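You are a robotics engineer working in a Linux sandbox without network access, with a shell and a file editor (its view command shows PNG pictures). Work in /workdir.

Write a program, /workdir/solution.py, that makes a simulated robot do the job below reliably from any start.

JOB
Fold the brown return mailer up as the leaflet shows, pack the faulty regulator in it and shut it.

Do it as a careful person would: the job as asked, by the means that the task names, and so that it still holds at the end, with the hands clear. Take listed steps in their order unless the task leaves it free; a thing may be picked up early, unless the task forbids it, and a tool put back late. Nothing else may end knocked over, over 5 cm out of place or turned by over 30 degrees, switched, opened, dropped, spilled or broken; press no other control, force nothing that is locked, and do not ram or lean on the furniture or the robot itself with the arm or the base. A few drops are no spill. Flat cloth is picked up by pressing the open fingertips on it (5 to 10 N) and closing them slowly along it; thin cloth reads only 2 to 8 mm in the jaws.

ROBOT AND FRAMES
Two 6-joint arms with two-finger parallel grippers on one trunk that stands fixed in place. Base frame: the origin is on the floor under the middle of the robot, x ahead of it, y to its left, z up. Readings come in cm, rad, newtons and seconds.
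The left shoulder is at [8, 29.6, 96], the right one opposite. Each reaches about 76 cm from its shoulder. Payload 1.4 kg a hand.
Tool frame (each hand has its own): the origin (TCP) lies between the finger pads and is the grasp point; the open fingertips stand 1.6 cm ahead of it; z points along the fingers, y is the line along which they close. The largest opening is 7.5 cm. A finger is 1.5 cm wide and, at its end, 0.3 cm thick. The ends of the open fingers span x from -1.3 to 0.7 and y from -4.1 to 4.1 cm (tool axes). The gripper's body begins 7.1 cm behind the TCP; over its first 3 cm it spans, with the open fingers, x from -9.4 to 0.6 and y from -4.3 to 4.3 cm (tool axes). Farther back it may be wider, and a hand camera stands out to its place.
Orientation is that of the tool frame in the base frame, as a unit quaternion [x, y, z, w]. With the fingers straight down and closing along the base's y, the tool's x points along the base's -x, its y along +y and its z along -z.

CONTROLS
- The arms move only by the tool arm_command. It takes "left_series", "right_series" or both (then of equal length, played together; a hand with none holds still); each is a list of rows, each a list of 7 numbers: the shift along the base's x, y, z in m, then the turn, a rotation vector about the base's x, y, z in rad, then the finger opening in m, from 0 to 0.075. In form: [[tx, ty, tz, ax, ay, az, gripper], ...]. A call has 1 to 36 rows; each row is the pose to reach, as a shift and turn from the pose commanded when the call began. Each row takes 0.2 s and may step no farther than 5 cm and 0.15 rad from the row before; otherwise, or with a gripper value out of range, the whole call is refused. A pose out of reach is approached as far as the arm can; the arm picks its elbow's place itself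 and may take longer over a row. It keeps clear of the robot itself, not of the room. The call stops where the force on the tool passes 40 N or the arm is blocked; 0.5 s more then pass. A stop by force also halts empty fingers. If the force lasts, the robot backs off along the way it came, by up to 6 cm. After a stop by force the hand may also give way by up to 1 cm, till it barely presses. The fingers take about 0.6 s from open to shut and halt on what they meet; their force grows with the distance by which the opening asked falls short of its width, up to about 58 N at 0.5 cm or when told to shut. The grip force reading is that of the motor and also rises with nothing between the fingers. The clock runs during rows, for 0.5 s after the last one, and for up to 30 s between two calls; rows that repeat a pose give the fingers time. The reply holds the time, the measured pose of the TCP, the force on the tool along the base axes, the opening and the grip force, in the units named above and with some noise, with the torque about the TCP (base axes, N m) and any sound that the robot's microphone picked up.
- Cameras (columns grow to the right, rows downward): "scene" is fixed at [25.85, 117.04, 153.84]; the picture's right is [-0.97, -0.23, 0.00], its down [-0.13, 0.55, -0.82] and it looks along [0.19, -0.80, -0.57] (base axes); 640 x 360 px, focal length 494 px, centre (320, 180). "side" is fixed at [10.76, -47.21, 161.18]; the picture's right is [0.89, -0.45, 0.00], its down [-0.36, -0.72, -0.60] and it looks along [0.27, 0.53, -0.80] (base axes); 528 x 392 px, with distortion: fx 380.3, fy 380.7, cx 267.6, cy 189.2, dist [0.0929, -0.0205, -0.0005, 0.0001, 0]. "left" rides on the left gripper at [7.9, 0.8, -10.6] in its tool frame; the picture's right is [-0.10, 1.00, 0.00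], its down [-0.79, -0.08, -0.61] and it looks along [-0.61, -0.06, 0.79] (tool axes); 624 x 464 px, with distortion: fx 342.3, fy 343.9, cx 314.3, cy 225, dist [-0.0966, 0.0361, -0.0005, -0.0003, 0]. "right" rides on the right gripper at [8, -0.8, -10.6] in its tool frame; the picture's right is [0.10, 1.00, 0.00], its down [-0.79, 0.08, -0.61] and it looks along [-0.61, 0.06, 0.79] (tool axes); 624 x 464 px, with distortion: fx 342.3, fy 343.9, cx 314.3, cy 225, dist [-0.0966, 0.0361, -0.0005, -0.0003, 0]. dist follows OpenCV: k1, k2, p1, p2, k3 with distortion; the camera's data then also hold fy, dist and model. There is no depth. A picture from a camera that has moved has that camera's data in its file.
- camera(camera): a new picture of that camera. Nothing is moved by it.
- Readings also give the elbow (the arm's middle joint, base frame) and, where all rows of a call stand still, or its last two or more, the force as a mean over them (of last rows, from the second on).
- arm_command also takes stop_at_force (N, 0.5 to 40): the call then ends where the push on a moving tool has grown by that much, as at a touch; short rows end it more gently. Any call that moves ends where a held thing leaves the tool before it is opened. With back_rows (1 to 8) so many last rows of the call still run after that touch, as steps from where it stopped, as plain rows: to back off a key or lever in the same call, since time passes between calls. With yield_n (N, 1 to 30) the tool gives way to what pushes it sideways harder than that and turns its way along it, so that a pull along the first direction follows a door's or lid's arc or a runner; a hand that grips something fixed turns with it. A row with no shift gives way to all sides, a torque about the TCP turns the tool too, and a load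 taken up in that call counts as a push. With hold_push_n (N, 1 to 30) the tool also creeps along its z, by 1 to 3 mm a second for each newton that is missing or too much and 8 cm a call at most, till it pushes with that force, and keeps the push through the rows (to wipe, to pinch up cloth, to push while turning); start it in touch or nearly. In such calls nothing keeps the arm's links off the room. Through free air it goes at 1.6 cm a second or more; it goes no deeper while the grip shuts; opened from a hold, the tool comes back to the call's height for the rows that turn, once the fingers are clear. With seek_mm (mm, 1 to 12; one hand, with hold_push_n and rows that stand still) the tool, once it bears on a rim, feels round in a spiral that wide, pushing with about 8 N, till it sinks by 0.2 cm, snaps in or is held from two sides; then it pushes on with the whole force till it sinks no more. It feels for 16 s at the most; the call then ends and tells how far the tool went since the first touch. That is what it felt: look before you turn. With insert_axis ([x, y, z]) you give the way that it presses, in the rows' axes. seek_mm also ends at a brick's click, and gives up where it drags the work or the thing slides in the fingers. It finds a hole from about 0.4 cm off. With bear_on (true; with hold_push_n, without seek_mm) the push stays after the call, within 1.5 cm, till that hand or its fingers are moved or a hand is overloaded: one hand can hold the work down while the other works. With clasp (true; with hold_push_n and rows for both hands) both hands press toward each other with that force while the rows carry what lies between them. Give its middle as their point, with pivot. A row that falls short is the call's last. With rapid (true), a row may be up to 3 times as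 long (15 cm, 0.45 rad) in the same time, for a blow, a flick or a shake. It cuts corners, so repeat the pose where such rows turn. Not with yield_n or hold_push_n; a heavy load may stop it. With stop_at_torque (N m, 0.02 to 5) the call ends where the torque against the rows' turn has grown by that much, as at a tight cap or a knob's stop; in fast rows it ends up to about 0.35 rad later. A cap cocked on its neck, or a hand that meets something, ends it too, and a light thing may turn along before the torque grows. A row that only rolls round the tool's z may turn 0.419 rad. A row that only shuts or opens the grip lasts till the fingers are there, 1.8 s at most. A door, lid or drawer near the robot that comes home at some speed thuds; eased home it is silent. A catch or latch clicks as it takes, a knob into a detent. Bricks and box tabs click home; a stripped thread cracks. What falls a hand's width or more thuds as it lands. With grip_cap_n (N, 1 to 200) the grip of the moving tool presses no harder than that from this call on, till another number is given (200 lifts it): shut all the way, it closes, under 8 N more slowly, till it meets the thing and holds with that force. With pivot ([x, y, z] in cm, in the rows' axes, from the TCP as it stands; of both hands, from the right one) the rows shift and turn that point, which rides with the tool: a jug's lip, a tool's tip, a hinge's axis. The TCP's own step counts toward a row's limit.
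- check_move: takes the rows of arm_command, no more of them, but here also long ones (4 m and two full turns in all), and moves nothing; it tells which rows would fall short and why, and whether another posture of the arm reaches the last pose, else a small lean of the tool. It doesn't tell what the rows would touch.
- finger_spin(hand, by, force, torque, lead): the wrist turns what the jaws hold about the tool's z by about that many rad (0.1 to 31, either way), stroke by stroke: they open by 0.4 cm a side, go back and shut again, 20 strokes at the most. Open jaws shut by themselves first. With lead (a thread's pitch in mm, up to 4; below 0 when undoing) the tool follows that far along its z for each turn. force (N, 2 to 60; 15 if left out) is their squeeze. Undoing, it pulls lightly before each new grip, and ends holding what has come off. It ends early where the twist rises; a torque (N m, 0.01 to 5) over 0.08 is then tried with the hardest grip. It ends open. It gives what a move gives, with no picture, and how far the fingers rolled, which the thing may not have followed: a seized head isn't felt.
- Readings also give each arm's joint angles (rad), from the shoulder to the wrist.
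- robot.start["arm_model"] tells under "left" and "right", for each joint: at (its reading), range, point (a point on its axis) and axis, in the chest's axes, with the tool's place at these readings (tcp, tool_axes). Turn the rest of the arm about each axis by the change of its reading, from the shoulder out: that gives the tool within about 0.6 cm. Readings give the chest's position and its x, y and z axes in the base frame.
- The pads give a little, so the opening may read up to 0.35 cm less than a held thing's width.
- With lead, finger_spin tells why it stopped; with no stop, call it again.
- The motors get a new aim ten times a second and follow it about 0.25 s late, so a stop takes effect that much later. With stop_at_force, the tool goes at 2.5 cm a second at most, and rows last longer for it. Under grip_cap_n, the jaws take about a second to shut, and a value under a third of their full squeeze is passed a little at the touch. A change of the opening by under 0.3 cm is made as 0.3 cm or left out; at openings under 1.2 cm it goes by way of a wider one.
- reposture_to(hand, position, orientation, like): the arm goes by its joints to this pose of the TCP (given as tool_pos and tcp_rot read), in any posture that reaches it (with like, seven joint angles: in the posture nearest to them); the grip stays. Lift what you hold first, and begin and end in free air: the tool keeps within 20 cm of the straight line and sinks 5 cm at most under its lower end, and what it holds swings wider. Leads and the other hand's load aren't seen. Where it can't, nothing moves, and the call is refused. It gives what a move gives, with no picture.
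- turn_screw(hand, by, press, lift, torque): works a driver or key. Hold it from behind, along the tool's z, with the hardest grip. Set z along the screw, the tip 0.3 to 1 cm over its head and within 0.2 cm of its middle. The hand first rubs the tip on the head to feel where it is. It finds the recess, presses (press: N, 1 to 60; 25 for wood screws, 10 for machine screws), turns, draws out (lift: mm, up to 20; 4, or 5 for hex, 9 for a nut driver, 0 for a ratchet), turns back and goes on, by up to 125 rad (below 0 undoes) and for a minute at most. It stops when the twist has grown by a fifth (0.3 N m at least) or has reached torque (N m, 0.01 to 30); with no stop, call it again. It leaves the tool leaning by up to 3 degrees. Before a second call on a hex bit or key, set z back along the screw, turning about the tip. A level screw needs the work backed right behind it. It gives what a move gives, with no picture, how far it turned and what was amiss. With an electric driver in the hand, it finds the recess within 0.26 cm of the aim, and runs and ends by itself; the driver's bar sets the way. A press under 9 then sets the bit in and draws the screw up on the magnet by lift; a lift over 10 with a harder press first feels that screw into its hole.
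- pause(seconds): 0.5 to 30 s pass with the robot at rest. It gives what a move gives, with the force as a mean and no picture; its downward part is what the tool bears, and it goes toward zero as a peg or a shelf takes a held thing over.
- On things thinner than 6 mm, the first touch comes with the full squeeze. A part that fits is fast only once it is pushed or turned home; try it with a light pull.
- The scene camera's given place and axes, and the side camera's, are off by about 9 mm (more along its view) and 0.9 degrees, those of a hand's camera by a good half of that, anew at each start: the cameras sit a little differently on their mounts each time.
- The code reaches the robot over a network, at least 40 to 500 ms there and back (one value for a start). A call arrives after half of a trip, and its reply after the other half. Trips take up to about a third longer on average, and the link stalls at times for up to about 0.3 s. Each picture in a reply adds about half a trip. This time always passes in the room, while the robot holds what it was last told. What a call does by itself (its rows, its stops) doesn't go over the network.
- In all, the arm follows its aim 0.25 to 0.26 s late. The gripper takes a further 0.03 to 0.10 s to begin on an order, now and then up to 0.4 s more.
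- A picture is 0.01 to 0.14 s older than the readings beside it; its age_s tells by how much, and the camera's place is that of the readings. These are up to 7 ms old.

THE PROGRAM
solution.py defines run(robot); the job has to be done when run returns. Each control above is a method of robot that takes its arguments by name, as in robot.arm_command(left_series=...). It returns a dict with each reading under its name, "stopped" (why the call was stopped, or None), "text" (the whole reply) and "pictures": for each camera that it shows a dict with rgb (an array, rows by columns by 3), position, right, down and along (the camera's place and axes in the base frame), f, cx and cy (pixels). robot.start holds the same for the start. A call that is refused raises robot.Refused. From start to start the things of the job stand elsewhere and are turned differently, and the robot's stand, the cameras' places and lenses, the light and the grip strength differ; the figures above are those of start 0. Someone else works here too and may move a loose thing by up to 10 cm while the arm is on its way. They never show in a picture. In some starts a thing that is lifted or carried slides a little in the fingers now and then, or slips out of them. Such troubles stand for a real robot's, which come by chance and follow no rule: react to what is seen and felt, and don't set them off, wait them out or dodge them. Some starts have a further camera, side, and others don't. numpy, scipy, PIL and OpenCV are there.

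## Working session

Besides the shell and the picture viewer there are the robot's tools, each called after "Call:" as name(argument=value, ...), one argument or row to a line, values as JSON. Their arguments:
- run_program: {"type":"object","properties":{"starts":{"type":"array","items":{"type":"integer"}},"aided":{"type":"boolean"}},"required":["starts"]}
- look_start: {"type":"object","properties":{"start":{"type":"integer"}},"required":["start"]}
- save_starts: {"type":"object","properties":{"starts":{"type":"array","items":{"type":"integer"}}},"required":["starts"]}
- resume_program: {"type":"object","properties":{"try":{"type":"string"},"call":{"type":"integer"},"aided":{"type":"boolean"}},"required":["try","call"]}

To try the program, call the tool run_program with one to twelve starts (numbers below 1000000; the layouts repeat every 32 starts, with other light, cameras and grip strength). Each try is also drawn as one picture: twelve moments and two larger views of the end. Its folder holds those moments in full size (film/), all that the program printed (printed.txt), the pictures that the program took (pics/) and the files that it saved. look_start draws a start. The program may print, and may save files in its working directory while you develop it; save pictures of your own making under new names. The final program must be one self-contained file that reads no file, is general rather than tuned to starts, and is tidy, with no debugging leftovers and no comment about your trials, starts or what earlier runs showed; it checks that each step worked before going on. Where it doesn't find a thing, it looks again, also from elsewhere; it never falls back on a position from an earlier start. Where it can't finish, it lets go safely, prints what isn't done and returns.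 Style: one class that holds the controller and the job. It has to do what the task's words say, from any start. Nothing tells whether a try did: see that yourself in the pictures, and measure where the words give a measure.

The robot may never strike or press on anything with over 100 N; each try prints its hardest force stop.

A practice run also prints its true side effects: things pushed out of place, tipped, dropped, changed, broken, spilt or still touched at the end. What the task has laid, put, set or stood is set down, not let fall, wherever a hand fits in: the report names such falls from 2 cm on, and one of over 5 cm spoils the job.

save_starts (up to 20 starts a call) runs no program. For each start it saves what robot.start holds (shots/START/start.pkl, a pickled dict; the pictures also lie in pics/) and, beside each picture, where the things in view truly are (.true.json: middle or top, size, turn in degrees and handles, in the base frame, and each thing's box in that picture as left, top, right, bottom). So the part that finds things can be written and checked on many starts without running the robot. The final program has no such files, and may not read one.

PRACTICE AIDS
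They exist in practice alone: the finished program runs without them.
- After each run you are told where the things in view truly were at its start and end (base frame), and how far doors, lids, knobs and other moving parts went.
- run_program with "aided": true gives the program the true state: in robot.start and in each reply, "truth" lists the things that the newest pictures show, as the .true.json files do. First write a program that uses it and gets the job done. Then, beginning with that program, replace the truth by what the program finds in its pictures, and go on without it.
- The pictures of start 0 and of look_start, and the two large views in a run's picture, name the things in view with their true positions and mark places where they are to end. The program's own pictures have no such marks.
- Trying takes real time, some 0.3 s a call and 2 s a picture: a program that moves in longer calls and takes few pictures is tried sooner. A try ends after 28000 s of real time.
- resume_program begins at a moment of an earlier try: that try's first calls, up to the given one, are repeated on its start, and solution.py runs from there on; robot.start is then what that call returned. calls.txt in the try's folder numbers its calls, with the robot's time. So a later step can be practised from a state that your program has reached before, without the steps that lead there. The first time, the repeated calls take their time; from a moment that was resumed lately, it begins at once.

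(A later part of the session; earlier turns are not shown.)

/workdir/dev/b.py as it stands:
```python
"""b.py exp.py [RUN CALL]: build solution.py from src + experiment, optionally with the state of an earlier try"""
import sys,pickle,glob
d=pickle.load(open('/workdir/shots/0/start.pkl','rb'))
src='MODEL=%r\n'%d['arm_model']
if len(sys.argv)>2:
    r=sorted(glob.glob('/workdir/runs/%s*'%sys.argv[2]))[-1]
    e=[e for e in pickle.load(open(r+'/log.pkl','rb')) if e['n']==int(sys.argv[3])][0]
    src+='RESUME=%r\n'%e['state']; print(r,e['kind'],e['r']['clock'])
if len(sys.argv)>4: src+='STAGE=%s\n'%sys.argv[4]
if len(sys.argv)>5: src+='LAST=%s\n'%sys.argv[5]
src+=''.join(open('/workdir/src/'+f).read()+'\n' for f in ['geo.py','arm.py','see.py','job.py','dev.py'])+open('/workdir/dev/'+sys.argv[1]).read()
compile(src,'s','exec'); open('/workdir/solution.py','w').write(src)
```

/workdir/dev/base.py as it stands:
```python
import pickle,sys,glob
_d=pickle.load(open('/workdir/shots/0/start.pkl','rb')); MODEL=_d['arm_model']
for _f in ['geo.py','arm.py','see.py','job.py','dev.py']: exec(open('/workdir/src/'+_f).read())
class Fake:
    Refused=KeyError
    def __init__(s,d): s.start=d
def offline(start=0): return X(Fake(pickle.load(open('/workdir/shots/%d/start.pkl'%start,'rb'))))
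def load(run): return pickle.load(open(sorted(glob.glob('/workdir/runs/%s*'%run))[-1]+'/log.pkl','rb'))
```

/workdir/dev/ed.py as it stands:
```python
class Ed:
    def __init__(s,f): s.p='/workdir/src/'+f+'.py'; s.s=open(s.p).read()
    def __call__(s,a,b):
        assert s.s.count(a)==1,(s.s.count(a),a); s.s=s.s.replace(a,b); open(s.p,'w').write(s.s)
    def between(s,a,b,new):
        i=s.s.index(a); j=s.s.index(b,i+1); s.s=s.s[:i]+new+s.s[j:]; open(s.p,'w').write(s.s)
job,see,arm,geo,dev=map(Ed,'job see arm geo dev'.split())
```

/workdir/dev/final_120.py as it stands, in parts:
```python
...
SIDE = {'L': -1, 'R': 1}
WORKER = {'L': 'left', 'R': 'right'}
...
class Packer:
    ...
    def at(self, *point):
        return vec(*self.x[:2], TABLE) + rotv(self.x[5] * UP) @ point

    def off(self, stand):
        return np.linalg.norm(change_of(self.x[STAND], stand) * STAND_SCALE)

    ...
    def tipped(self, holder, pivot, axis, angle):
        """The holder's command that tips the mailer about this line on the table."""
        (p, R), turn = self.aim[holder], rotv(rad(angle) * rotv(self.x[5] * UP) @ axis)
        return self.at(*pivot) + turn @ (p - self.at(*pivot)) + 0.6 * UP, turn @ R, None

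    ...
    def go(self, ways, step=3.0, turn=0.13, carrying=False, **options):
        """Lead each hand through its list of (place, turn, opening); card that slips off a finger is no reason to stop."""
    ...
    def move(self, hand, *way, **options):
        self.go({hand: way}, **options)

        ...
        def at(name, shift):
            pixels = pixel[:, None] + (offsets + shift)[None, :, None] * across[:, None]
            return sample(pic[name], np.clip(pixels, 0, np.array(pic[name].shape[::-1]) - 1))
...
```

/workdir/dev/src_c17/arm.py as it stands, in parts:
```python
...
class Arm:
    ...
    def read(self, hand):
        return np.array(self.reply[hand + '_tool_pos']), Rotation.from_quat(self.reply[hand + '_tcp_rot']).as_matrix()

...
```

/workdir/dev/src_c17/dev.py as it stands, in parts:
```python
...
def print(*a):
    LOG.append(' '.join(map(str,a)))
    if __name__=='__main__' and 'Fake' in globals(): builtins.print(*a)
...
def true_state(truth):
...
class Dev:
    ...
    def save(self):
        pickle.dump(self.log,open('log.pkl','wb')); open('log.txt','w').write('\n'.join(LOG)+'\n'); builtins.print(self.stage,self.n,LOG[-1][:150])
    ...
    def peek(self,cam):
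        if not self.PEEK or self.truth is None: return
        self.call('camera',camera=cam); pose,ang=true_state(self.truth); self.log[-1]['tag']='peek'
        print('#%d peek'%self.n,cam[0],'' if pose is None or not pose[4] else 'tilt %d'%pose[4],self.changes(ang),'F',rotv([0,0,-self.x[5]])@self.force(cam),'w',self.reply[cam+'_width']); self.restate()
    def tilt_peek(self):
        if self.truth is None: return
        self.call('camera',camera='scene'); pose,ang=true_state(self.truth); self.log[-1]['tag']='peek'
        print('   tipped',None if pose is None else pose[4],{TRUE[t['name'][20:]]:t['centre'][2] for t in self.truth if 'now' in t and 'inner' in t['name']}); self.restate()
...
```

View /workdir/dev/m.png

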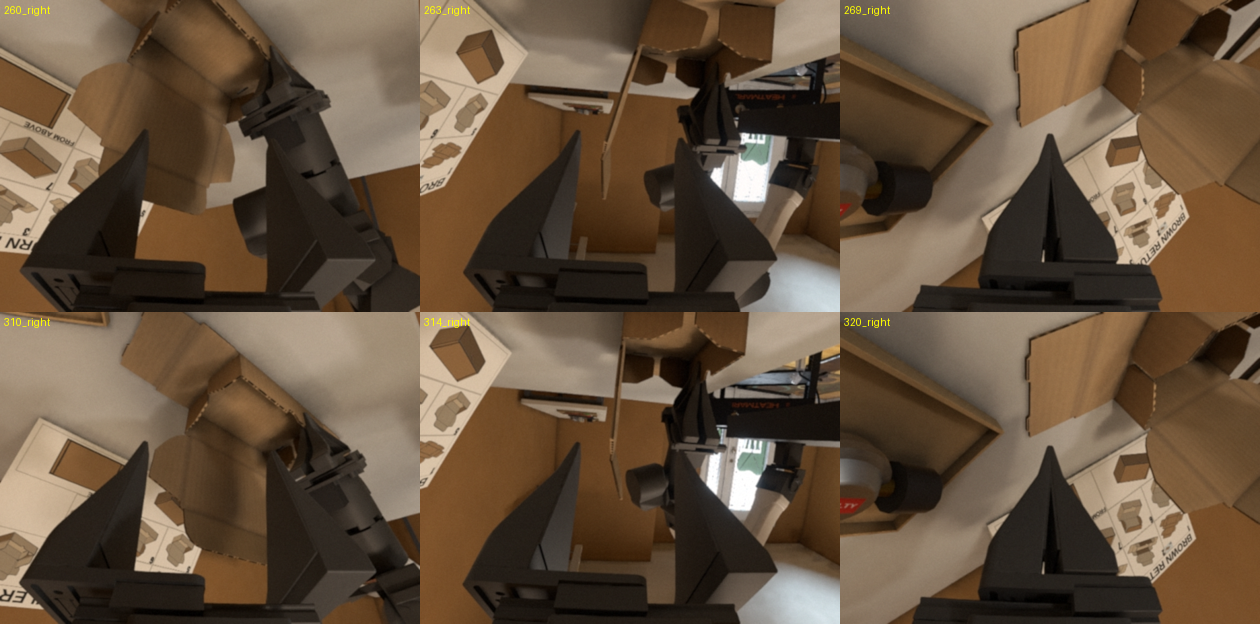

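Call:
resume_program(
  try="128_start166",
  call=231,
  aided=true,
)

```text
start 166: the program ran to its end; ended at 539 s after 4 calls; force stops 0; side effects: rp mailer front is still touched; picture: runs/129_start166/film.png
truly, at the start (base frame, cm): brown return mailer middle [41.0, 11.3, 74.1], turned -53.0 degrees; faulty regulator middle [44.3, -23.3, 76.0], turned 34.0 degrees; brown return mailer inside top [41.4, 11.6, 74.3], turned -53.0 degrees; regulator tray middle [43.9, -23.5, 74.7], turned 34.0 degrees; brown return mailer right front ear middle [41.5, -2.8, 74.1], turned to -0.0 degrees (shut 90.0, open 0.0); brown return mailer left front ear middle [27.6, 15.4, 74.1], turned to -0.0 degrees (shut 90.0, open 0.0); brown return mailer left outer wall middle [33.7, 20.8, 74.1], turned to -0.0 degrees (shut 90.0, open 0.0); brown return mailer left wall top middle [31.9, 23.2, 74.1], turned to 0.0 degrees (shut 90.0, open 0.0); brown return mailer left inner wall middle [30.1, 25.5, 74.1], turned to 0.0 degrees (shut 90.0, open 0.0); brown return mailer front wall middle [34.5, 6.3, 74.1], turned to 0.0 degrees (shut 90.0, open 0.0); brown return mailer right inner wall middle [51.9, -2.9, 74.1], turned to 0.0 degrees (shut 90.0, open 0.0); brown return mailer right wall top middle [50.2, -0.6, 74.1], turned to 0.0 degrees (shut 90.0, open 0.0); brown return mailer left back ear middle [40.6, 25.4, 74.1], turned to 0.0 degrees (shut 90.0, open 0.0); brown return mailer right outer wall middle [48.3, 1.8, 74.1], turned to -0.0 degrees (shut 90.0, open 0.0); brown return mailer back wall middle [47.6, 16.4, 74.1], turned to -0.0 degrees (shut 90.0, open 0.0); brown return mailer left lid wing middle [48.0, 29.4, 74.1], turned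 to 0.0 degrees (shut 90.0, open 0.0)
truly, at the end (base frame, cm): brown return mailer middle [44.2, 10.8, 75.2], turned -86.0 degrees; faulty regulator middle [44.3, -23.3, 76.0], turned 34.0 degrees; brown return mailer right inner wall middle [45.5, -6.9, 77.2], turned to -0.0 degrees (shut 90.0, open 0.0); brown return mailer front wall middle [38.5, 10.7, 77.9], turned to 88.8 degrees (shut 90.0, open 0.0); brown return mailer left front ear middle [40.3, 19.5, 76.9], turned to 96.3 degrees (shut 90.0, open 0.0); brown return mailer right wall top middle [45.3, -4.0, 76.9], turned to -0.0 degrees (shut 90.0, open 0.0); brown return mailer right outer wall middle [45.1, -1.1, 76.6], turned to 0.0 degrees (shut 90.0, open 0.0); brown return mailer left outer wall middle [43.3, 22.7, 74.2], turned to 6.4 degrees (shut 90.0, open 0.0); brown return mailer left back ear middle [46.7, 20.3, 76.7], turned to 87.6 degrees (shut 90.0, open 0.0); brown return mailer back wall middle [49.8, 11.5, 77.8], turned to 90.6 degrees (shut 90.0, open 0.0); brown return mailer left wall top middle [43.1, 25.7, 74.2], turned to 0.0 degrees (shut 90.0, open 0.0); regulator tray middle [43.9, -23.5, 74.7], turned 34.0 degrees; brown return mailer right front ear middle [41.6, 2.0, 78.8], turned to 91.8 degrees (shut 90.0, open 0.0); brown return mailer right back ear middle [48.0, 2.4, 78.7], turned to 89.5 degrees (shut 90.0, open 0.0); brown return mailer lid middle [49.7, 12.4, 85.9], turned to 0.0 degrees (shut 90.0, open 0.0); brown return mailer left lid wing middle [49.0, 22.5, 84.9], turned to 0.4 degrees (shut 90.0, open 0.0)
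truly, parts that move: brown return mailer right front ear turns from 90 (shut) to 0 (open) degrees: -0 at the start, -0 to 155 on the way, 91.8 at the end; brown return mailer left front ear turns from 90 (shut) to 0 (open) degrees: -0 at the start, -0 to 162.5 on the way, 96.3 at the end; brown return mailer left outer wall turns from 90 (shut) to 0 (open) degrees: -0 at the start, -0 to 6.4 on the way, 6.4 at the end; brown return mailer left wall top turns from 90 (shut) to 0 (open) degrees: 0 at the start, 0 to 0 on the way, 0 at the end; brown return mailer left inner wall turns from 90 (shut) to 0 (open) degrees: 0 at the start, 0 to 0 on the way, -0 at the end; brown return mailer front wall turns from 90 (shut) to 0 (open) degrees: 0 at the start, 0 to 95.9 on the way, 88.8 at the end; brown return mailer right inner wall turns from 90 (shut) to 0 (open) degrees: 0 at the start, 0 to 0 on the way, -0 at the end; brown return mailer right wall top turns from 90 (shut) to 0 (open) degrees: 0 at the start, 0 to 0 on the way, -0 at the end
None ['left_tool_pos: [38.18, 14.61, 78.73]', 'left_tcp_rot: [0.641, 0.674, -0.225, 0.289]', 'left_contact_force: [-1.7, -1.0, 0.2]', 'left_grip_force: 53.9', 'right_tool_pos: [45.05, -11.04, 75.76]', 'right_tcp_rot: [0.072, 0.917, 0.365, 0.147]', 'right_contact_force: [1.4, -0.5, -0.3]', 'right_grip_force: 40.9']
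```

```bash
cd /workdir && cp dev/final_120.py solution.py && ls runs/129_start166/pics
```

```text
273_right.json
273_right.png
274_scene.json
274_scene.png
275_side.json
275_side.png
276_left.json
276_left.png
```

```bash
cd /workdir && python3 - <<'EOF'
from PIL import Image
im=Image.new('RGB',(624+528,464))
im.paste(Image.open('runs/129_start166/pics/273_right.png'),(0,0)); im.paste(Image.open('runs/129_start166/pics/275_side.png'),(624,0)); im.save('dev/m.png')
EOF
grep -n "    def approach" -A34 solution.py | cut -d- -f2-;  grep -n "    def plan" -A26 solution.py | cut -d- -f2-; grep -n "^BLANK\|^PANELS" -A14 solution.py | cut -c1-160 | head -24
```

```text
534:    def approach(self, hand, make, moving=None, pinch=False, **options):
        """Go to the first of the poses and look, again if the mailer has moved; give the commands for the rest."""
        for _ in range(3):
            stand = self.x[STAND]
            self.travel(hand, self.plan(hand, self.placed(make()), moving, pinch)[0], **options)
            self.look(hand)
            if self.off(stand) < 1.5:
                return self.plan(hand, self.placed(make()), moving, pinch)[1:]
            self.loosen(STAND, vec(1.5, 1.5, rad(4)))
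        raise Hitch('the mailer keeps moving')

    def park(self, hand):
        place, heading = (vec(30, 48, 96), 30) if hand == 'left' else (vec(30, -42, 97), -15)
        if np.linalg.norm(self.read(hand)[0] - place) > 4:
            self.travel(hand, (place, down(heading, 15), None))

    def lift_off(self, hand, by=7):
        """Take a pressing hand off the card, opening it so that nothing clings to the fingertips."""
        (p, R), opening = self.read(hand), max(self.opening[hand], 2)
        self.move(hand, (p + 0.3 * UP, R, None), *[(p + 1.6 * UP, R, opening)] * 3, (p + 1.6 * UP - by * R[:, 2], R, opening), step=1.5)

    def release(self, hand):
        """Open the fingers a little and draw them back, if they are at the work."""
        (p, R), width = self.read(hand), self.reply[hand + '_width']
        if self.clearance(hand, self.joints(hand)[None], width)[0] < 2:
            opening = min(max(width + 1.5, 3.2), 7.5)
            self.move(hand, (p, R, None), *[(p, R, opening)] * 3, (p - 8 * R[:, 2], R, opening), step=2, grip_cap_n=200)
        if hand == self.holder:
            self.holder = None
            self.look(hand, front=90 if any(map(self.locked, SIDE)) else 62)

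    # ---- where the work is done

    def room(self, stands, points):
        """For each stand, how far these points of the flat blank keep from the tray and from the back of the table."""
1231:    def plan(self, hand, poses, moving=None, pinch=False):
        """Commands for poses in the base frame, each tilted as little as keeps the arm within reach and clear.

        The crease named as moving, and all that it carries, is meant to be touched.
        A pinch keeps one tilt in the plane of the pads throughout, and leaves that plane only for want of reach.
        """
        place, turn, opening, point, push, square = (np.array(column) for column in zip(*poses))
        tilts = PINCH_TILTS if pinch else TILTS @ rotv(self.x[5] * UP).T
        R = Rotation.from_rotvec(tilts).as_matrix()
        R = turn[:, None] @ R if pinch else R @ turn[:, None]
        q, margin = self.inverse(hand, place[:, None] - (R @ point[:, None, :, None])[..., 0], R)
        gap = self.clearance(hand, q.reshape(-1, 6), opening.max(), FINGER_ENDS, moving).reshape(margin.shape)
        askew = deg(np.linalg.norm(R[..., 1] - turn[:, None, :, 1], axis=-1)) * (square | pinch)[:, None]
        cost = deg(np.linalg.norm(tilts, axis=1)) ** 2 / 30 + 1.5 * askew ** 2 + 8 * np.maximum(1 - gap, 0) ** 2
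        cost += 400 * np.maximum(0.12 - margin, 0) + 5000 * np.maximum(0.035 - margin, 0)
        change = deg(tilts[:, None] - tilts) ** 2 @ (0.25, 1000 if pinch else 0.25, 0.25)
        for i in range(len(poses) - 1, 0, -1):
            cost[i - 1] += (cost[i] + change).min(1)
        chosen = [cost[0].argmin()]
        for row in cost[1:]:
            chosen.append((row + change[chosen[-1]]).argmin())
        picked = np.arange(len(poses)), chosen
        if margin[picked].min() < 0.02:
            raise Hitch('out of reach')
        return [(*self.aim_for(hand, place[i], R[i, k], point[i], push[i]), opening[i]) for i, k in enumerate(chosen)]

    # ---- free paths
84:PANELS = build_panels()
85-PANEL = {p[0]: i for i, p in enumerate(PANELS)}
86-PARENT = [PANEL.get(p[1]) for p in PANELS]
87-PIVOT = np.array([(*p[2], 0) for p in PANELS], float)
88-AXIS = np.cross([(*p[3], 0) for p in PANELS], UP)
89-CORNERS = [np.array(p[4], float) for p in PANELS]
90-
91-
92-def sides_of(corners):
93-    """Start, end, outward normal and kind of each side of a convex polygon."""
94-    a = np.c_[corners[:, :2], np.zeros(len(corners))]
95-    b = np.roll(a, -1, 0)
96-    n = unit(np.cross(b - a, UP))
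97-    return a, b, n * np.sign(((a - a.mean(0)) * n).sum(1))[:, None], corners[:, 2]
98-
```

View /workdir/dev/m.png

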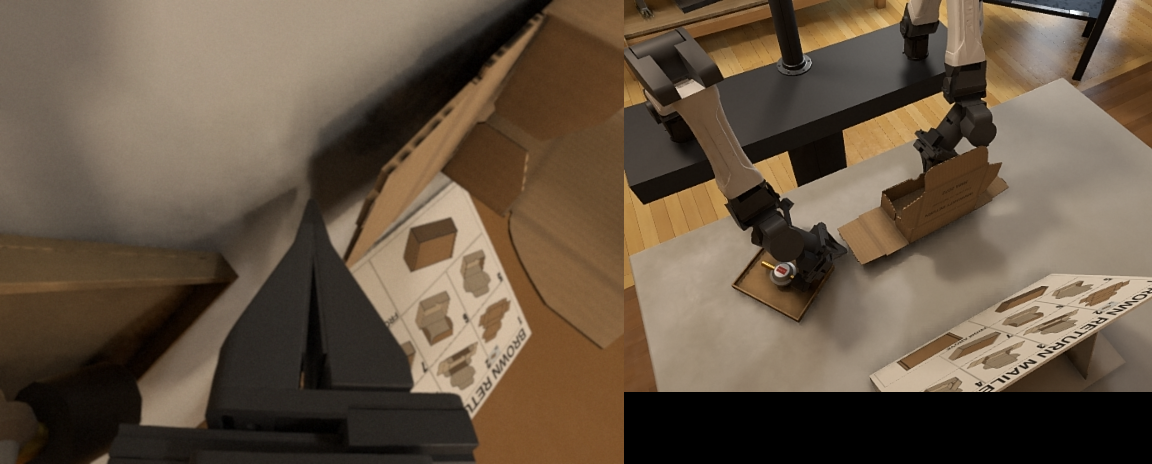

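```bash
cd /workdir && cat dev/quiet.py | head -20; python3 dev/b.py quiet.py; grep -n "DEV" src/job.py | cut -c1-170 | head -40; cat dev/ri.py | head -30
```

```text
Dev.PEEK=False
def run(robot):
    c=X(robot)
    try: c.do_job()
    except SystemExit: pass
    finally: c.save()
65:        print('==', self.stage, task, self.n)  # DEV
80:                print('   not yet', task, [round(self.angle(name)) for name in creases])  # DEV
84:                self.trouble()  # DEV
142:            print('  start', stand * (1, 1, 57.3), _)  # DEV
165:                self.compare(hand, cases[0])  # DEV
181:                self.compare(hand, {})  # DEV
199:                self.compare_regulator()  # DEV
205:        self.compare(hand, guesses)  # DEV
216:        self.compare(hand, guesses)  # DEV
281:        print('  goal', goal, self.second_stand(), 'edge', self.edge)  # DEV
345:        print('  drag', change * (1, 1, 57.3), *(path[0] for path in paths.values()))  # DEV
379:        self.peek(hand)  # DEV
406:        self.peek(worker)  # DEV
444:        print('   pinch', self.reply[hand + '_width'])  # DEV
495:        self.peek(hand)  # DEV
503:        self.peek(hand)  # DEV
563:        self.peek(hand)  # DEV
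635:            self.tilt_peek()  # DEV
639:        self.peek(hand)  # DEV
641:        self.peek(hand)  # DEV
650:                    self.peek(hand)  # DEV
661:        self.peek(hand)  # DEV
700:            print('   label', found, self.regulator)  # DEV
716:        print('   grip', self.reply[hand + '_width'])  # DEV
720:        self.peek(hand)  # DEV
761:        self.peek(hand)  # DEV
808:        self.peek(hand)  # DEV
836:        self.peek(hand)  # DEV
870:        if self.PEEK: self.move(hand, *way[:-8], step=1.5); self.peek(hand); self.move(hand, *way[-8:-6], step=1.5); self.peek(hand); way = way[-6:]  # DEV
873:        self.peek(hand)  # DEV
import sys,glob,pickle,os
sys.path.insert(0,'/workdir/dev')
exec(open('/workdir/dev/base.py').read())
for d in sorted(glob.glob('/workdir/runs/*')):
    n=int(os.path.basename(d)[:3])
    if n<int(sys.argv[1]) or not os.path.exists(d+'/log.txt') or 'peek' not in open(d+'/log.txt').read(): continue
    L=pickle.load(open(d+'/log.pkl','rb'))
    P=[e for e in L if e['kind']=='pic' and 'roll_in' in e['stack'] and e['tag']=='peek' and e['cam']!='scene']
    out=[];last=None
    for e in P:
        pose,ang=true_state(e['truth']); s=e['cam'][0].upper()
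        if last is None or e['n']-last>8 or s!=ls: out.append([os.path.basename(d),e['n'],s]); 
        last=e['n']; ls=s
        if len(out[-1])<6: out[-1].append('(%s)'%' '.join(('%4.1f' if k in('front','back') else '%3.0f')%ang.get(k,-1) for k in ('outer'+s,'top'+s,'inner'+s,'frontear'+s,'backear'+s,'front','back')))
    for o in out: print(*o)
```

Call:
run_program(
  starts=[166],
  aided=true,
)

```text
start 166: the program ran to its end; ended at 1115 s after 459 calls; force stops 0; side effects: none; picture: runs/130_start166/film.png
truly, at the start (base frame, cm): brown return mailer middle [41.0, 11.3, 74.1], turned -53.0 degrees; faulty regulator middle [44.3, -23.3, 76.0], turned 34.0 degrees; brown return mailer inside top [41.4, 11.6, 74.3], turned -53.0 degrees; regulator tray middle [43.9, -23.5, 74.7], turned 34.0 degrees; brown return mailer right front ear middle [41.5, -2.8, 74.1], turned to -0.0 degrees (shut 90.0, open 0.0); brown return mailer left front ear middle [27.6, 15.4, 74.1], turned to -0.0 degrees (shut 90.0, open 0.0); brown return mailer left outer wall middle [33.7, 20.8, 74.1], turned to -0.0 degrees (shut 90.0, open 0.0); brown return mailer left wall top middle [31.9, 23.2, 74.1], turned to 0.0 degrees (shut 90.0, open 0.0); brown return mailer left inner wall middle [30.1, 25.5, 74.1], turned to 0.0 degrees (shut 90.0, open 0.0); brown return mailer front wall middle [34.5, 6.3, 74.1], turned to 0.0 degrees (shut 90.0, open 0.0); brown return mailer right inner wall middle [51.9, -2.9, 74.1], turned to 0.0 degrees (shut 90.0, open 0.0); brown return mailer right wall top middle [50.2, -0.6, 74.1], turned to 0.0 degrees (shut 90.0, open 0.0); brown return mailer left back ear middle [40.6, 25.4, 74.1], turned to 0.0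 degrees (shut 90.0, open 0.0); brown return mailer right outer wall middle [48.3, 1.8, 74.1], turned to -0.0 degrees (shut 90.0, open 0.0); brown return mailer back wall middle [47.6, 16.4, 74.1], turned to -0.0 degrees (shut 90.0, open 0.0); brown return mailer left lid wing middle [48.0, 29.4, 74.1], turned to 0.0 degrees (shut 90.0, open 0.0)
truly, at the end (base frame, cm): brown return mailer middle [43.2, 9.3, 74.1], turned -88.0 degrees; faulty regulator middle [44.3, -23.3, 76.0], turned 34.0 degrees; brown return mailer inside top [43.6, 9.3, 74.3], turned -88.0 degrees; brown return mailer left inner wall middle [42.7, 27.2, 74.2], turned to -0.0 degrees (shut 90.0, open 0.0); regulator tray middle [43.9, -23.5, 74.7], turned 34.0 degrees; brown return mailer left wall top middle [42.7, 24.3, 74.2], turned to 0.0 degrees (shut 90.0, open 0.0); brown return mailer left lid wing middle [49.2, 19.6, 85.0], turned to 0.1 degrees (shut 90.0, open 0.0); brown return mailer left front ear middle [37.9, 18.0, 77.6], turned to 93.9 degrees (shut 90.0, open 0.0); brown return mailer left outer wall middle [42.8, 21.3, 74.2], turned to 0.6 degrees (shut 90.0, open 0.0); brown return mailer left back ear middle [46.2, 18.4, 76.8], turned to 89.0 degrees (shut 90.0, open 0.0); brown return mailer tuck flap middle [49.2, 9.4, 92.6], turned to 17.2 degrees (shut 90.0, open 0.0); brown return mailer front wall middle [36.0, 9.1, 76.3], turned to 56.0 degrees (shut 90.0, open 0.0); brown return mailer lid middle [49.4, 9.5, 84.9], turned to 0.2 degrees (shut 90.0, open 0.0); brown return mailer right inner wall middle [43.6, -8.6, 74.2], turned to 1.0 degrees (shut 90.0, open 0.0)
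truly, parts that move: brown return mailer right front ear turns from 90 (shut) to 0 (open) degrees: -0 at the start, -0 to 158.9 on the way, 80.6 at the end; brown return mailer left front ear turns from 90 (shut) to 0 (open) degrees: -0 at the start, -0 to 159.7 on the way, 93.9 at the end; brown return mailer left outer wall turns from 90 (shut) to 0 (open) degrees: -0 at the start, -0 to 9.1 on the way, 0.6 at the end; brown return mailer left wall top turns from 90 (shut) to 0 (open) degrees: 0 at the start, 0 to 0 on the way, 0 at the end; brown return mailer left inner wall turns from 90 (shut) to 0 (open) degrees: 0 at the start, 0 to 0 on the way, -0 at the end; brown return mailer front wall turns from 90 (shut) to 0 (open) degrees: 0 at the start, 0 to 96.2 on the way, 56 at the end; brown return mailer right inner wall turns from 90 (shut) to 0 (open) degrees: 0 at the start, 0 to 1.3 on the way, 1 at the end; brown return mailer right wall top turns from 90 (shut) to 0 (open) degrees: 0 at the start, 0 to 1.2 on the way, 0.9 at the end
12 459 #458 l (42.8 10.8 -86) err(-0.4 1.5 2.2) front 56 | front=56 990/22 88%279 s13
```

```bash
cd /workdir && cp dev/final_120.py solution.py
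```

```text
(no output)
```

```bash
cd /workdir && cat dev/l.sh; W=170 bash dev/l.sh 130_start166 205 345; cat dev/q.py | head -30
```

```text
#!/bin/bash
# l.sh RUN from to : log between stages
awk -v a=$2 -v b=${3:-$2} '/^==/{s=$2} s>=a&&s<=b' /workdir/runs/$1*/log.txt | cut -c1-${W:-150}
exec(open('/workdir/dev/base.py').read())
d=sorted(glob.glob('/workdir/runs/%s*'%sys.argv[1]))[-1]; h=sys.argv[2]
L=pickle.load(open(d+'/log.pkl','rb'))
for e in L:
    if e['n'] in map(int,sys.argv[3:]):
        r=e['r']; st=pickle.loads(e['state'])
        builtins.print(e['n'],e['kind'],e['stack'][:3],r['clock'],'pos',r[h+'_tool_pos'],'aim',st['aim'][h][0],'dR',deg(logr(Rotation.from_quat(r[h+'_tcp_rot']).as_matrix()@st['aim'][h][1].T)),'q',deg(r[h+'_joint angles']).round(),'F',r[h+'_contact_force'],'M',r[h+'_moment'],e['kind']=='pic' and e['pic'].get('age_s'))
```

```bash
cd /workdir && W=150 bash dev/l.sh 130_start166 11 12 | head -50; sed -n 628,642p src/job.py; grep -n "def tilt_peek" -A8 src/dev.py
```

```text
== 11 folding the crease "backearL" 200
#203 l (43.5 11.2 -85) err(-0.5 1.4 2.5)  |  431/9 93%156 s2 
#208 l (43.5 11.1 -85) err(-0.5 1.3 2.6) backearL 90 | back=75 backearL=90 1017/16 95%265 s6 
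== 12 rolling in a side wall 208
#211 r (44.3 11.2 -84) err(-0.8 1.4 2.0) front 56 | front=58 1209/24 75%265 s12 
#215 l (44.5 11.1 -83) err(-0.6 1.3 2.1)  |  485/12 87%183 s5 
   pinch 0.23
#220 r (42.6 11.1 -84) err(-0.4 1.3 2.4) front 88 |  662/6 85%283 s7 f0.37
#223 r (42.9 11.2 -85) err(-0.1 1.4 2.0)  |  276/4 82%182 s3 
   plan right outerR tilt 8 margin 0.86 gap -0.4 1 41
#229 r (42.8 11.4 -84) err(-0.2 1.6 2.6) back 90 |  604/10 89%247 s9 
   plan right outerR tilt 8 margin 0.86 gap -0.3 1 41
   tipped 6.0 {'innerR': 77.1}
#268 r (42.2 10.8 -84) err(-0.3 1.2 2.5) frontearR 81 | outerR=-1 topR=-1 innerR=-0 frontearR!(81)=95 686/6 63%380 s6 f0.42
   not yet rolling in a side wall [-1, -1, 0]
#271 r (42.6 10.8 -85) err(0.1 1.2 1.7)  | frontearR!(81)=94 192/3 77%159 s5 
   plan right outerR tilt 12 margin 0.86 gap -0.4 1 41
#277 r (42.4 11.1 -84) err(-0.1 1.5 2.4)  | frontearR!(81)=94 657/9 85%243 s12 
   plan right outerR tilt 8 margin 0.86 gap -0.5 1 41
   tipped 7.0 {'innerR': 77.4}
#316 r (42.2 10.7 -84) err(-0.4 1.4 2.7) frontearR 86 | outerR=-2 topR=-1 innerR=1 677/4 68%363 s14 f0.43
   not yet rolling in a side wall [-2, -1, 1]
#320 l (43.4 10.9 -86) err(-0.3 1.5 2.7) front 56 | front=55 978/25 88%272 s21 
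#324 l (43.4 10.9 -86) err(-0.3 1.5 2.8)  | outerR=-2 topR=3 innerR=-0 873/7 81%404 s1 f0.62
#328 r (43.4 10.8 -86) err(-0.3 1.4 2.4)  | outerR=-1 topR=-1 innerR=-0 815/8 77%435 s1 f0.60
#332 l (43.3 11.1 -87) err(-0.4 1.7 2.3)  |  533/11 89%185 s8 
   pinch 0.23
#337 r (42.7 10.9 -85) err(-0.1 1.6 1.9) front 88 back 86 |  633/4 80%281 s12 f0.30
#340 r (42.9 10.7 -85) err(0.1 1.4 2.0)  |  222/2 81%174 s4 
   plan right outerR tilt 12 margin 0.85 gap -0.4 1 41
#346 r (42.7 11.0 -84) err(-0.1 1.7 2.4) back 90 |  655/13 92%255 s16 
   plan right outerR tilt 12 margin 0.85 gap -0.2 1 41
   tipped 8.0 {'innerR': 78.2}
#385 r (42.1 10.4 -84) err(-0.1 1.2 2.9) frontearR 81 | outerR=-2 topR=1 innerR=1 704/6 64%375 s10 f0.42
   not yet rolling in a side wall [-2, 1, 1]
#389 l (43.0 10.7 -86) err(-0.4 1.5 2.6) front 56 back 87 | front=55 980/21 87%278 s17 
#393 l (43.2 10.8 -86) err(-0.2 1.6 2.6)  | outerR=-2 topR=3 innerR=2 893/6 81%402 s1 f0.63
#397 r (43.2 10.6 -87) err(-0.2 1.4 2.3)  | outerR=-2 topR=2 innerR=-1 823/6 75%443 s1 f0.60
#401 l (43.0 10.9 -87) err(-0.4 1.7 2.2)  |  540/12 88%187 s9 
   pinch 0.23
#406 r (42.8 11.0 -84) err(-0.0 1.5 2.1) front 88 |  648/6 78%299 s11 f0.35
#409 r (43.1 10.8 -85) err(0.3 1.3 1.4)  |  231/5 80%170 s5 
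   plan right outerR tilt 12 margin 0.86 gap -0.3 1 41
#415 r (42.8 11.1 -84) err(0.0 1.6 2.3)  |  652/10 89%254 s13 
   plan right outerR tilt 8 margin 0.85 gap -0.5 1 41
   tipped 9.0 {'innerR': 78.7}
#454 r (42.1 10.4 -84) err(-0.0 1.2 2.7)  | outerR=-2 topR=-0 innerR=1 698/10 67%383 s8 f0.49
   not yet rolling in a side wall [-2, 0, 1]
Not done: rolling in a side wall, and all that comes after it.
#458 l (42.8 10.8 -86) err(-0.4 1.5 2.2) front 56 | front=56 990/22 88%279 s13 
            self.square_back_wall(side)
        way = self.approach(hand, poses, outer)
        way, (raised, pinch, *slide) = way[:-5], way[-5:]
        if self.angle(outer) < 15:
            held = *self.aim[holder], None
            self.go({holder: [self.tipped(holder, (-s * 9.3, 0, 0), (0, -s, 0), 9.5 + self.attempt)], hand: [way.pop(0)]}, step=1)
            self.move(hand, way.pop(0), step=1)
            self.tilt_peek()  # DEV
            self.move(holder, held, step=0.5)
        self.move(hand, *way[:-6])
        self.wait(20)
        self.peek(hand)  # DEV
        self.move(hand, *way[-6:], way[-1], way[-1])
        self.peek(hand)  # DEV
        for name in (outer, top, inner):
51:    def tilt_peek(self):
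52-        if self.truth is None: return
53-        self.call('camera',camera='scene'); pose,ang=true_state(self.truth); self.log[-1]['tag']='peek'
54-        print('   tipped',None if pose is None else pose[4],{TRUE[t['name'][20:]]:t['centre'][2] for t in self.truth if 'now' in t and 'inner' in t['name']}); self.restate()
55-    def trouble(self):
56-        import traceback,sys
57-        print('   at #%d'%self.n,'>'.join(f.name for f in traceback.extract_tb(sys.exc_info()[2])[1:]))
58-    def compare(self,cam,guesses):
59-        pose,ang=true_state(self.truth); s=''
```

```bash
cd /workdir && cat > dev/tp.py <<'EOF'
import sys,glob,pickle,os
exec(open('/workdir/dev/base.py').read())
rows=[]
for d in sorted(glob.glob('/workdir/runs/*')):
    n=int(os.path.basename(d)[:3])
    if n<int(sys.argv[1]) or not os.path.exists(d+'/log.txt') or 'tipped' not in open(d+'/log.txt').read(): continue
    L=pickle.load(open(d+'/log.pkl','rb'))
    for i,e in enumerate(L):
        if e['kind']=='pic' and 'tilt_peek' in e['stack']:
            b=[f for f in L[:i] if f['kind']=='pic'][-1]
            p0,_=true_state(b['truth']); p1,_=true_state(e['truth'])
            if p0 is None or p1 is None: continue
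            hand=b['cam']; holder='left' if hand=='right' else 'right'; sg=1 if hand=='right' else -1
            dh=np.array(e['r'][holder+'_tool_pos'])-b['r'][holder+'_tool_pos']
            st=pickle.loads(e['state']); sb=pickle.loads(b['state'])
            lag=st['aim'][hand][0]-e['r'][hand+'_tool_pos']; lag0=sb['aim'][holder][0]-b['r'][holder+'_tool_pos']; lag1=st['aim'][holder][0]-e['r'][holder+'_tool_pos']
            rows.append((os.path.basename(d),hand[0],sg*(p1[1]-p0[1]),p1[4],sg*dh[1],dh[2],sg*lag[1],sg*lag0[1],sg*lag1[1]))
    del L
for h in 'rl':
    A=np.array([r[2:] for r in rows if r[1]==h]); builtins.print(h,len(A),'away,tilt,holder dy,dz,worker lag,holder lag before,after\n mean',A.mean(0).round(2),'\n sd',A.std(0).round(2),'\n max',A.max(0).round(2),'corr',np.corrcoef(A[:,0],A[:,2])[0,1].round(2))
for r in sorted(rows,key=lambda r:-r[2]-r[6])[:10]: builtins.print(r[:2],np.round(r[2:],2))
EOF
time python3 dev/tp.py 108
```

```text
r 43 away,tilt,holder dy,dz,worker lag,holder lag before,after
 mean [0.72 6.58 1.23 0.74 0.04 0.82 0.14] 
 sd [0.28 0.72 0.27 0.09 0.08 0.15 0.23] 
 max [1.1  9.   1.85 1.02 0.22 1.15 0.59] corr 0.91
l 36 away,tilt,holder dy,dz,worker lag,holder lag before,after
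 mean [ 0.26  7.31  0.76  0.68 -0.06  1.55  1.22] 
 sd [0.21 0.81 0.22 0.12 0.08 0.11 0.19] 
 max [0.8  8.   1.28 0.9  0.17 1.83 1.65] corr 0.94
('130_start166', 'r') [ 1.1   9.    1.85  1.02  0.22  0.92 -0.12]
('130_start166', 'r') [1.1  7.   1.68 0.79 0.17 1.15 0.13]
('130_start166', 'r') [1.1  8.   1.78 0.88 0.15 1.04 0.  ]
('130_start166', 'r') [ 1.    6.    1.58  0.75  0.2   0.95 -0.04]
('115_start125', 'r') [ 1.1   6.    1.41  0.71 -0.01  0.78 -0.07]
('119_start141', 'r') [ 1.    6.    1.29  0.81  0.09  0.56 -0.17]
('109_start126', 'r') [ 1.    6.    1.33  0.71  0.08  0.76 -0.06]
('114_start125', 'r') [ 1.1   6.    1.48  0.75 -0.06  0.9  -0.02]
('108_start134', 'r') [0.9  6.   1.46 0.74 0.11 0.98 0.11]
('117_start125', 'r') [ 1.    6.    1.35  0.68 -0.02  0.78 -0.02]
real	0m5.540s
user	0m2.205s
sys	0m2.717s
```

```bash
cd /workdir
python3 - <<'EOF'
exec(open('/workdir/dev/ed.py').read())
job("""            held = *self.aim[holder], None
            self.go({holder: [self.tipped(holder, (-s * 9.3, 0, 0), (0, -s, 0), 9.5 + self.attempt)], hand: [way.pop(0)]}, step=1)
            self.move(hand, way.pop(0), step=1)
            self.tilt_peek()  # DEV
            self.move(holder, held, step=0.5)
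        self.move(hand, *way[:-6])
""","""            self.get_under(side, way.pop(0), way.pop(0))
        self.move(hand, *way[:-6])
""")
job("""    def press_ridge(self, side):
""",'''    def get_under(self, side, beside, under):
        """Tip the mailer till a flat side lifts off the table, and slide under that, farther by what the mailer has drifted off."""
        hand, holder, s = WORKER[side], self.holder, SIDE[side]
        held, before, inward = (*self.aim[holder], None), self.read(holder)[0], self.at(-s, 0, 0) - self.at(0, 0, 0)
        self.go({holder: [self.tipped(holder, (-s * 9.3, 0, 0), (0, -s, 0), 9.5 + self.attempt)], hand: [beside]}, step=1)
        farther = np.clip((self.read(holder)[0] - before) @ inward - 0.6, 0, 1.3) + 0.2 * self.attempt
        self.move(hand, (under[0] + farther * inward, *under[1:]), step=1)
        print('   farther', farther)  # DEV
        self.tilt_peek()  # DEV
        self.move(holder, held, step=0.5)
        self.peek(hand)  # DEV

    def press_ridge(self, side):
''')
EOF
grep -n "def at" -A3 src/*.py; cat dev/full.py; python3 dev/b.py full.py 130_start166 208 12 13
```

```text
src/job.py:130:    def at(self, *point):
src/job.py-131-        return vec(*self.x[:2], TABLE) + rotv(self.x[5] * UP) @ point
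src/job.py-132-
src/job.py-133-    def off(self, stand):
--
src/see.py:200:        def at(name, shift):
src/see.py-201-            pixels = pixel[:, None] + (offsets + shift)[None, :, None] * across[:, None]
src/see.py-202-            return sample(pic[name], np.clip(pixels, 0, np.array(pic[name].shape[::-1]) - 1))
src/see.py-203-        fades, lightens = at('brown', -1.5) - at('brown', 1.5), at('bright', 1.2) - at('bright', -1.2)
def run(robot):
    c=X(robot)
    try: c.do_job()
    except SystemExit: pass
    finally: c.save()
/workdir/runs/130_start166 pic 488.7
```

Call:
resume_program(
  try="130_start166",
  call=208,
  aided=true,
)

```text
start 166: the program ran to its end; ended at 689 s after 77 calls; force stops 0; side effects: rp mailer front is still touched; picture: runs/131_start166/film.png
truly, at the start (base frame, cm): brown return mailer middle [41.0, 11.3, 74.1], turned -53.0 degrees; faulty regulator middle [44.3, -23.3, 76.0], turned 34.0 degrees; brown return mailer inside top [41.4, 11.6, 74.3], turned -53.0 degrees; regulator tray middle [43.9, -23.5, 74.7], turned 34.0 degrees; brown return mailer right front ear middle [41.5, -2.8, 74.1], turned to -0.0 degrees (shut 90.0, open 0.0); brown return mailer left front ear middle [27.6, 15.4, 74.1], turned to -0.0 degrees (shut 90.0, open 0.0); brown return mailer left outer wall middle [33.7, 20.8, 74.1], turned to -0.0 degrees (shut 90.0, open 0.0); brown return mailer left wall top middle [31.9, 23.2, 74.1], turned to 0.0 degrees (shut 90.0, open 0.0); brown return mailer left inner wall middle [30.1, 25.5, 74.1], turned to 0.0 degrees (shut 90.0, open 0.0); brown return mailer front wall middle [34.5, 6.3, 74.1], turned to 0.0 degrees (shut 90.0, open 0.0); brown return mailer right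 inner wall middle [51.9, -2.9, 74.1], turned to 0.0 degrees (shut 90.0, open 0.0); brown return mailer right wall top middle [50.2, -0.6, 74.1], turned to 0.0 degrees (shut 90.0, open 0.0); brown return mailer left back ear middle [40.6, 25.4, 74.1], turned to 0.0 degrees (shut 90.0, open 0.0); brown return mailer right outer wall middle [48.3, 1.8, 74.1], turned to -0.0 degrees (shut 90.0, open 0.0); brown return mailer back wall middle [47.6, 16.4, 74.1], turned to -0.0 degrees (shut 90.0, open 0.0); brown return mailer left lid wing middle [48.0, 29.4, 74.1], turned to 0.0 degrees (shut 90.0, open 0.0)
truly, at the end (base frame, cm): brown return mailer middle [44.3, 10.1, 74.2], turned -86.0 degrees; faulty regulator middle [44.3, -23.3, 76.0], turned 34.0 degrees; brown return mailer inside top [44.7, 10.1, 74.3], turned -86.0 degrees; brown return mailer front wall middle [38.6, 9.7, 76.8], turned to 89.1 degrees (shut 90.0, open 0.0); brown return mailer right front ear middle [41.7, 0.9, 76.7], turned to 89.5 degrees (shut 90.0, open 0.0); brown return mailer right inner wall middle [44.9, 1.5, 76.8], turned to 85.6 degrees (shut 90.0, open 0.0); brown return mailer right wall top middle [44.9, 1.1, 79.4], turned to 93.6 degrees (shut 90.0, open 0.0); brown return mailer right outer wall middle [45.0, 0.7, 76.8], turned to 89.5 degrees (shut 90.0, open 0.0); brown return mailer left wall top middle [43.6, 19.1, 79.4], turned to 92.7 degrees (shut 90.0, open 0.0); brown return mailer right back ear middle [48.1, 1.3, 76.7], turned to 89.5 degrees (shut 90.0, open 0.0); brown return mailer left lid wing middle [49.2, 20.6, 85.1], turned to 0.2 degrees (shut 90.0, open 0.0); brown return mailer left front ear middle [40.4, 18.8, 76.7], turned to 89.5 degrees (shut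 90.0, open 0.0); brown return mailer back wall middle [49.9, 10.5, 76.8], turned to 89.7 degrees (shut 90.0, open 0.0); brown return mailer left outer wall middle [43.6, 19.4, 76.8], turned to 89.5 degrees (shut 90.0, open 0.0); brown return mailer left inner wall middle [43.7, 18.7, 76.8], turned to 86.5 degrees (shut 90.0, open 0.0); brown return mailer tuck flap middle [49.3, 10.4, 92.6], turned to 17.0 degrees (shut 90.0, open 0.0)
truly, parts that move: brown return mailer right front ear turns from 90 (shut) to 0 (open) degrees: -0 at the start, -0 to 158.9 on the way, 89.5 at the end; brown return mailer left front ear turns from 90 (shut) to 0 (open) degrees: -0 at the start, -0 to 159.7 on the way, 89.5 at the end; brown return mailer left outer wall turns from 90 (shut) to 0 (open) degrees: -0 at the start, -0 to 90.5 on the way, 89.5 at the end; brown return mailer left wall top turns from 90 (shut) to 0 (open) degrees: 0 at the start, 0 to 98.9 on the way, 92.7 at the end; brown return mailer left inner wall turns from 90 (shut) to 0 (open) degrees: 0 at the start, 0 to 111.2 on the way, 86.5 at the end; brown return mailer front wall turns from 90 (shut) to 0 (open) degrees: 0 at the start, 0 to 96.2 on the way, 89.1 at the end; brown return mailer right inner wall turns from 90 (shut) to 0 (open) degrees: 0 at the start, 0 to 104.7 on the way, 85.6 at the end; brown return mailer right wall top turns from 90 (shut) to 0 (open) degrees: 0 at the start, 0 to 98.3 on the way, 93.6 at the end
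13 285 #284 peek l  topL 94 innerL 86 F [ 0.03 -4.23 23.5 ] w 0.0
```

```bash
cd /workdir && cp dev/final_120.py solution.py; W=130 bash dev/l.sh 131_start166 12 13 | grep -v plan | head -50
```

```text
== 12 rolling in a side wall 208
#211 r (44.0 11.1 -84) err(-1.0 1.4 2.1) front 56 | front=58 1222/16 74%259 s12 
#215 l (44.3 11.0 -84) err(-0.7 1.3 2.3)  |  478/12 88%184 s6 
   pinch 0.23
#220 r (44.6 11.1 -84) err(-0.5 1.6 2.6) front 88 |  622/5 83%268 s4 f0.31
#223 r (44.8 11.3 -84) err(-0.3 1.8 2.4)  |  283/7 84%188 s3 
#229 r (44.8 11.2 -84) err(-0.3 1.7 2.8) back 91 |  606/5 89%253 s9 
   farther 0.9360549582240453
   tipped 6.0 {'innerR': 77.3}
#234 peek r  outerR 8 topR 5 innerR 4 F [ 2.05 -0.53  3.9 ] w 0.0
#237 peek r  outerR 89 topR 98 innerR 40 frontearR 91 F [0.75 0.42 2.4 ] w 3.69
#239 peek r  topR 76 innerR 105 F [-3.26  3.28  4.3 ] w 0.91
  #240 ['heard: click, click']
#244 r (44.1 11.4 -84) err(-0.4 1.6 2.6) topR 80 innerR 99 | topR!(80)=90 innerR!(99)=91 876/1 93%136 s9 
#247 peek r  topR 95 innerR 86 F [-0.53 -1.15 19.4 ] w 0.0
== 13 rolling in a side wall 248
#251 l (44.3 11.4 -84) err(-0.3 1.6 2.7)  | front=89 858/7 89%213 s12 
#255 r (44.2 10.9 -84) err(-0.4 1.1 2.5)  |  880/1 89%169 s10 
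   pinch 0.23
#260 l (44.1 11.1 -84) err(-0.5 1.3 3.2) t1  |  588/7 88%217 s8 f0.37
#263 l (44.0 11.2 -84) err(-0.6 1.4 2.8) t1  |  428/8 96%226 s5 
   farther 0.0
   tipped 8.0 {'innerL': 77.9, 'innerR': 77.0}
#268 peek l  outerL 8 topL 5 innerL 4 F [-1.2   1.03 -3.  ] w 0.0
#271 peek l  outerL 90 topL 99 innerL 41 F [-0.41 -0.06  3.  ] w 3.72
#273 peek l  topL 71 innerL 109 frontearL 90 F [1.29 1.78 2.5 ] w 0.91
  #276 ['heard: click, click']
#277 peek l  topL 80 innerL 100 F [-0.45 -1.46 13.2 ] w 0.91
#281 l (43.8 11.6 -84) err(-0.5 1.5 2.3)  | topL!(80)=89 innerL!(99)=90 752/1 91%163 s7 
#284 peek l  topL 94 innerL 86 F [ 0.03 -4.23 23.5 ] w 0.0
```

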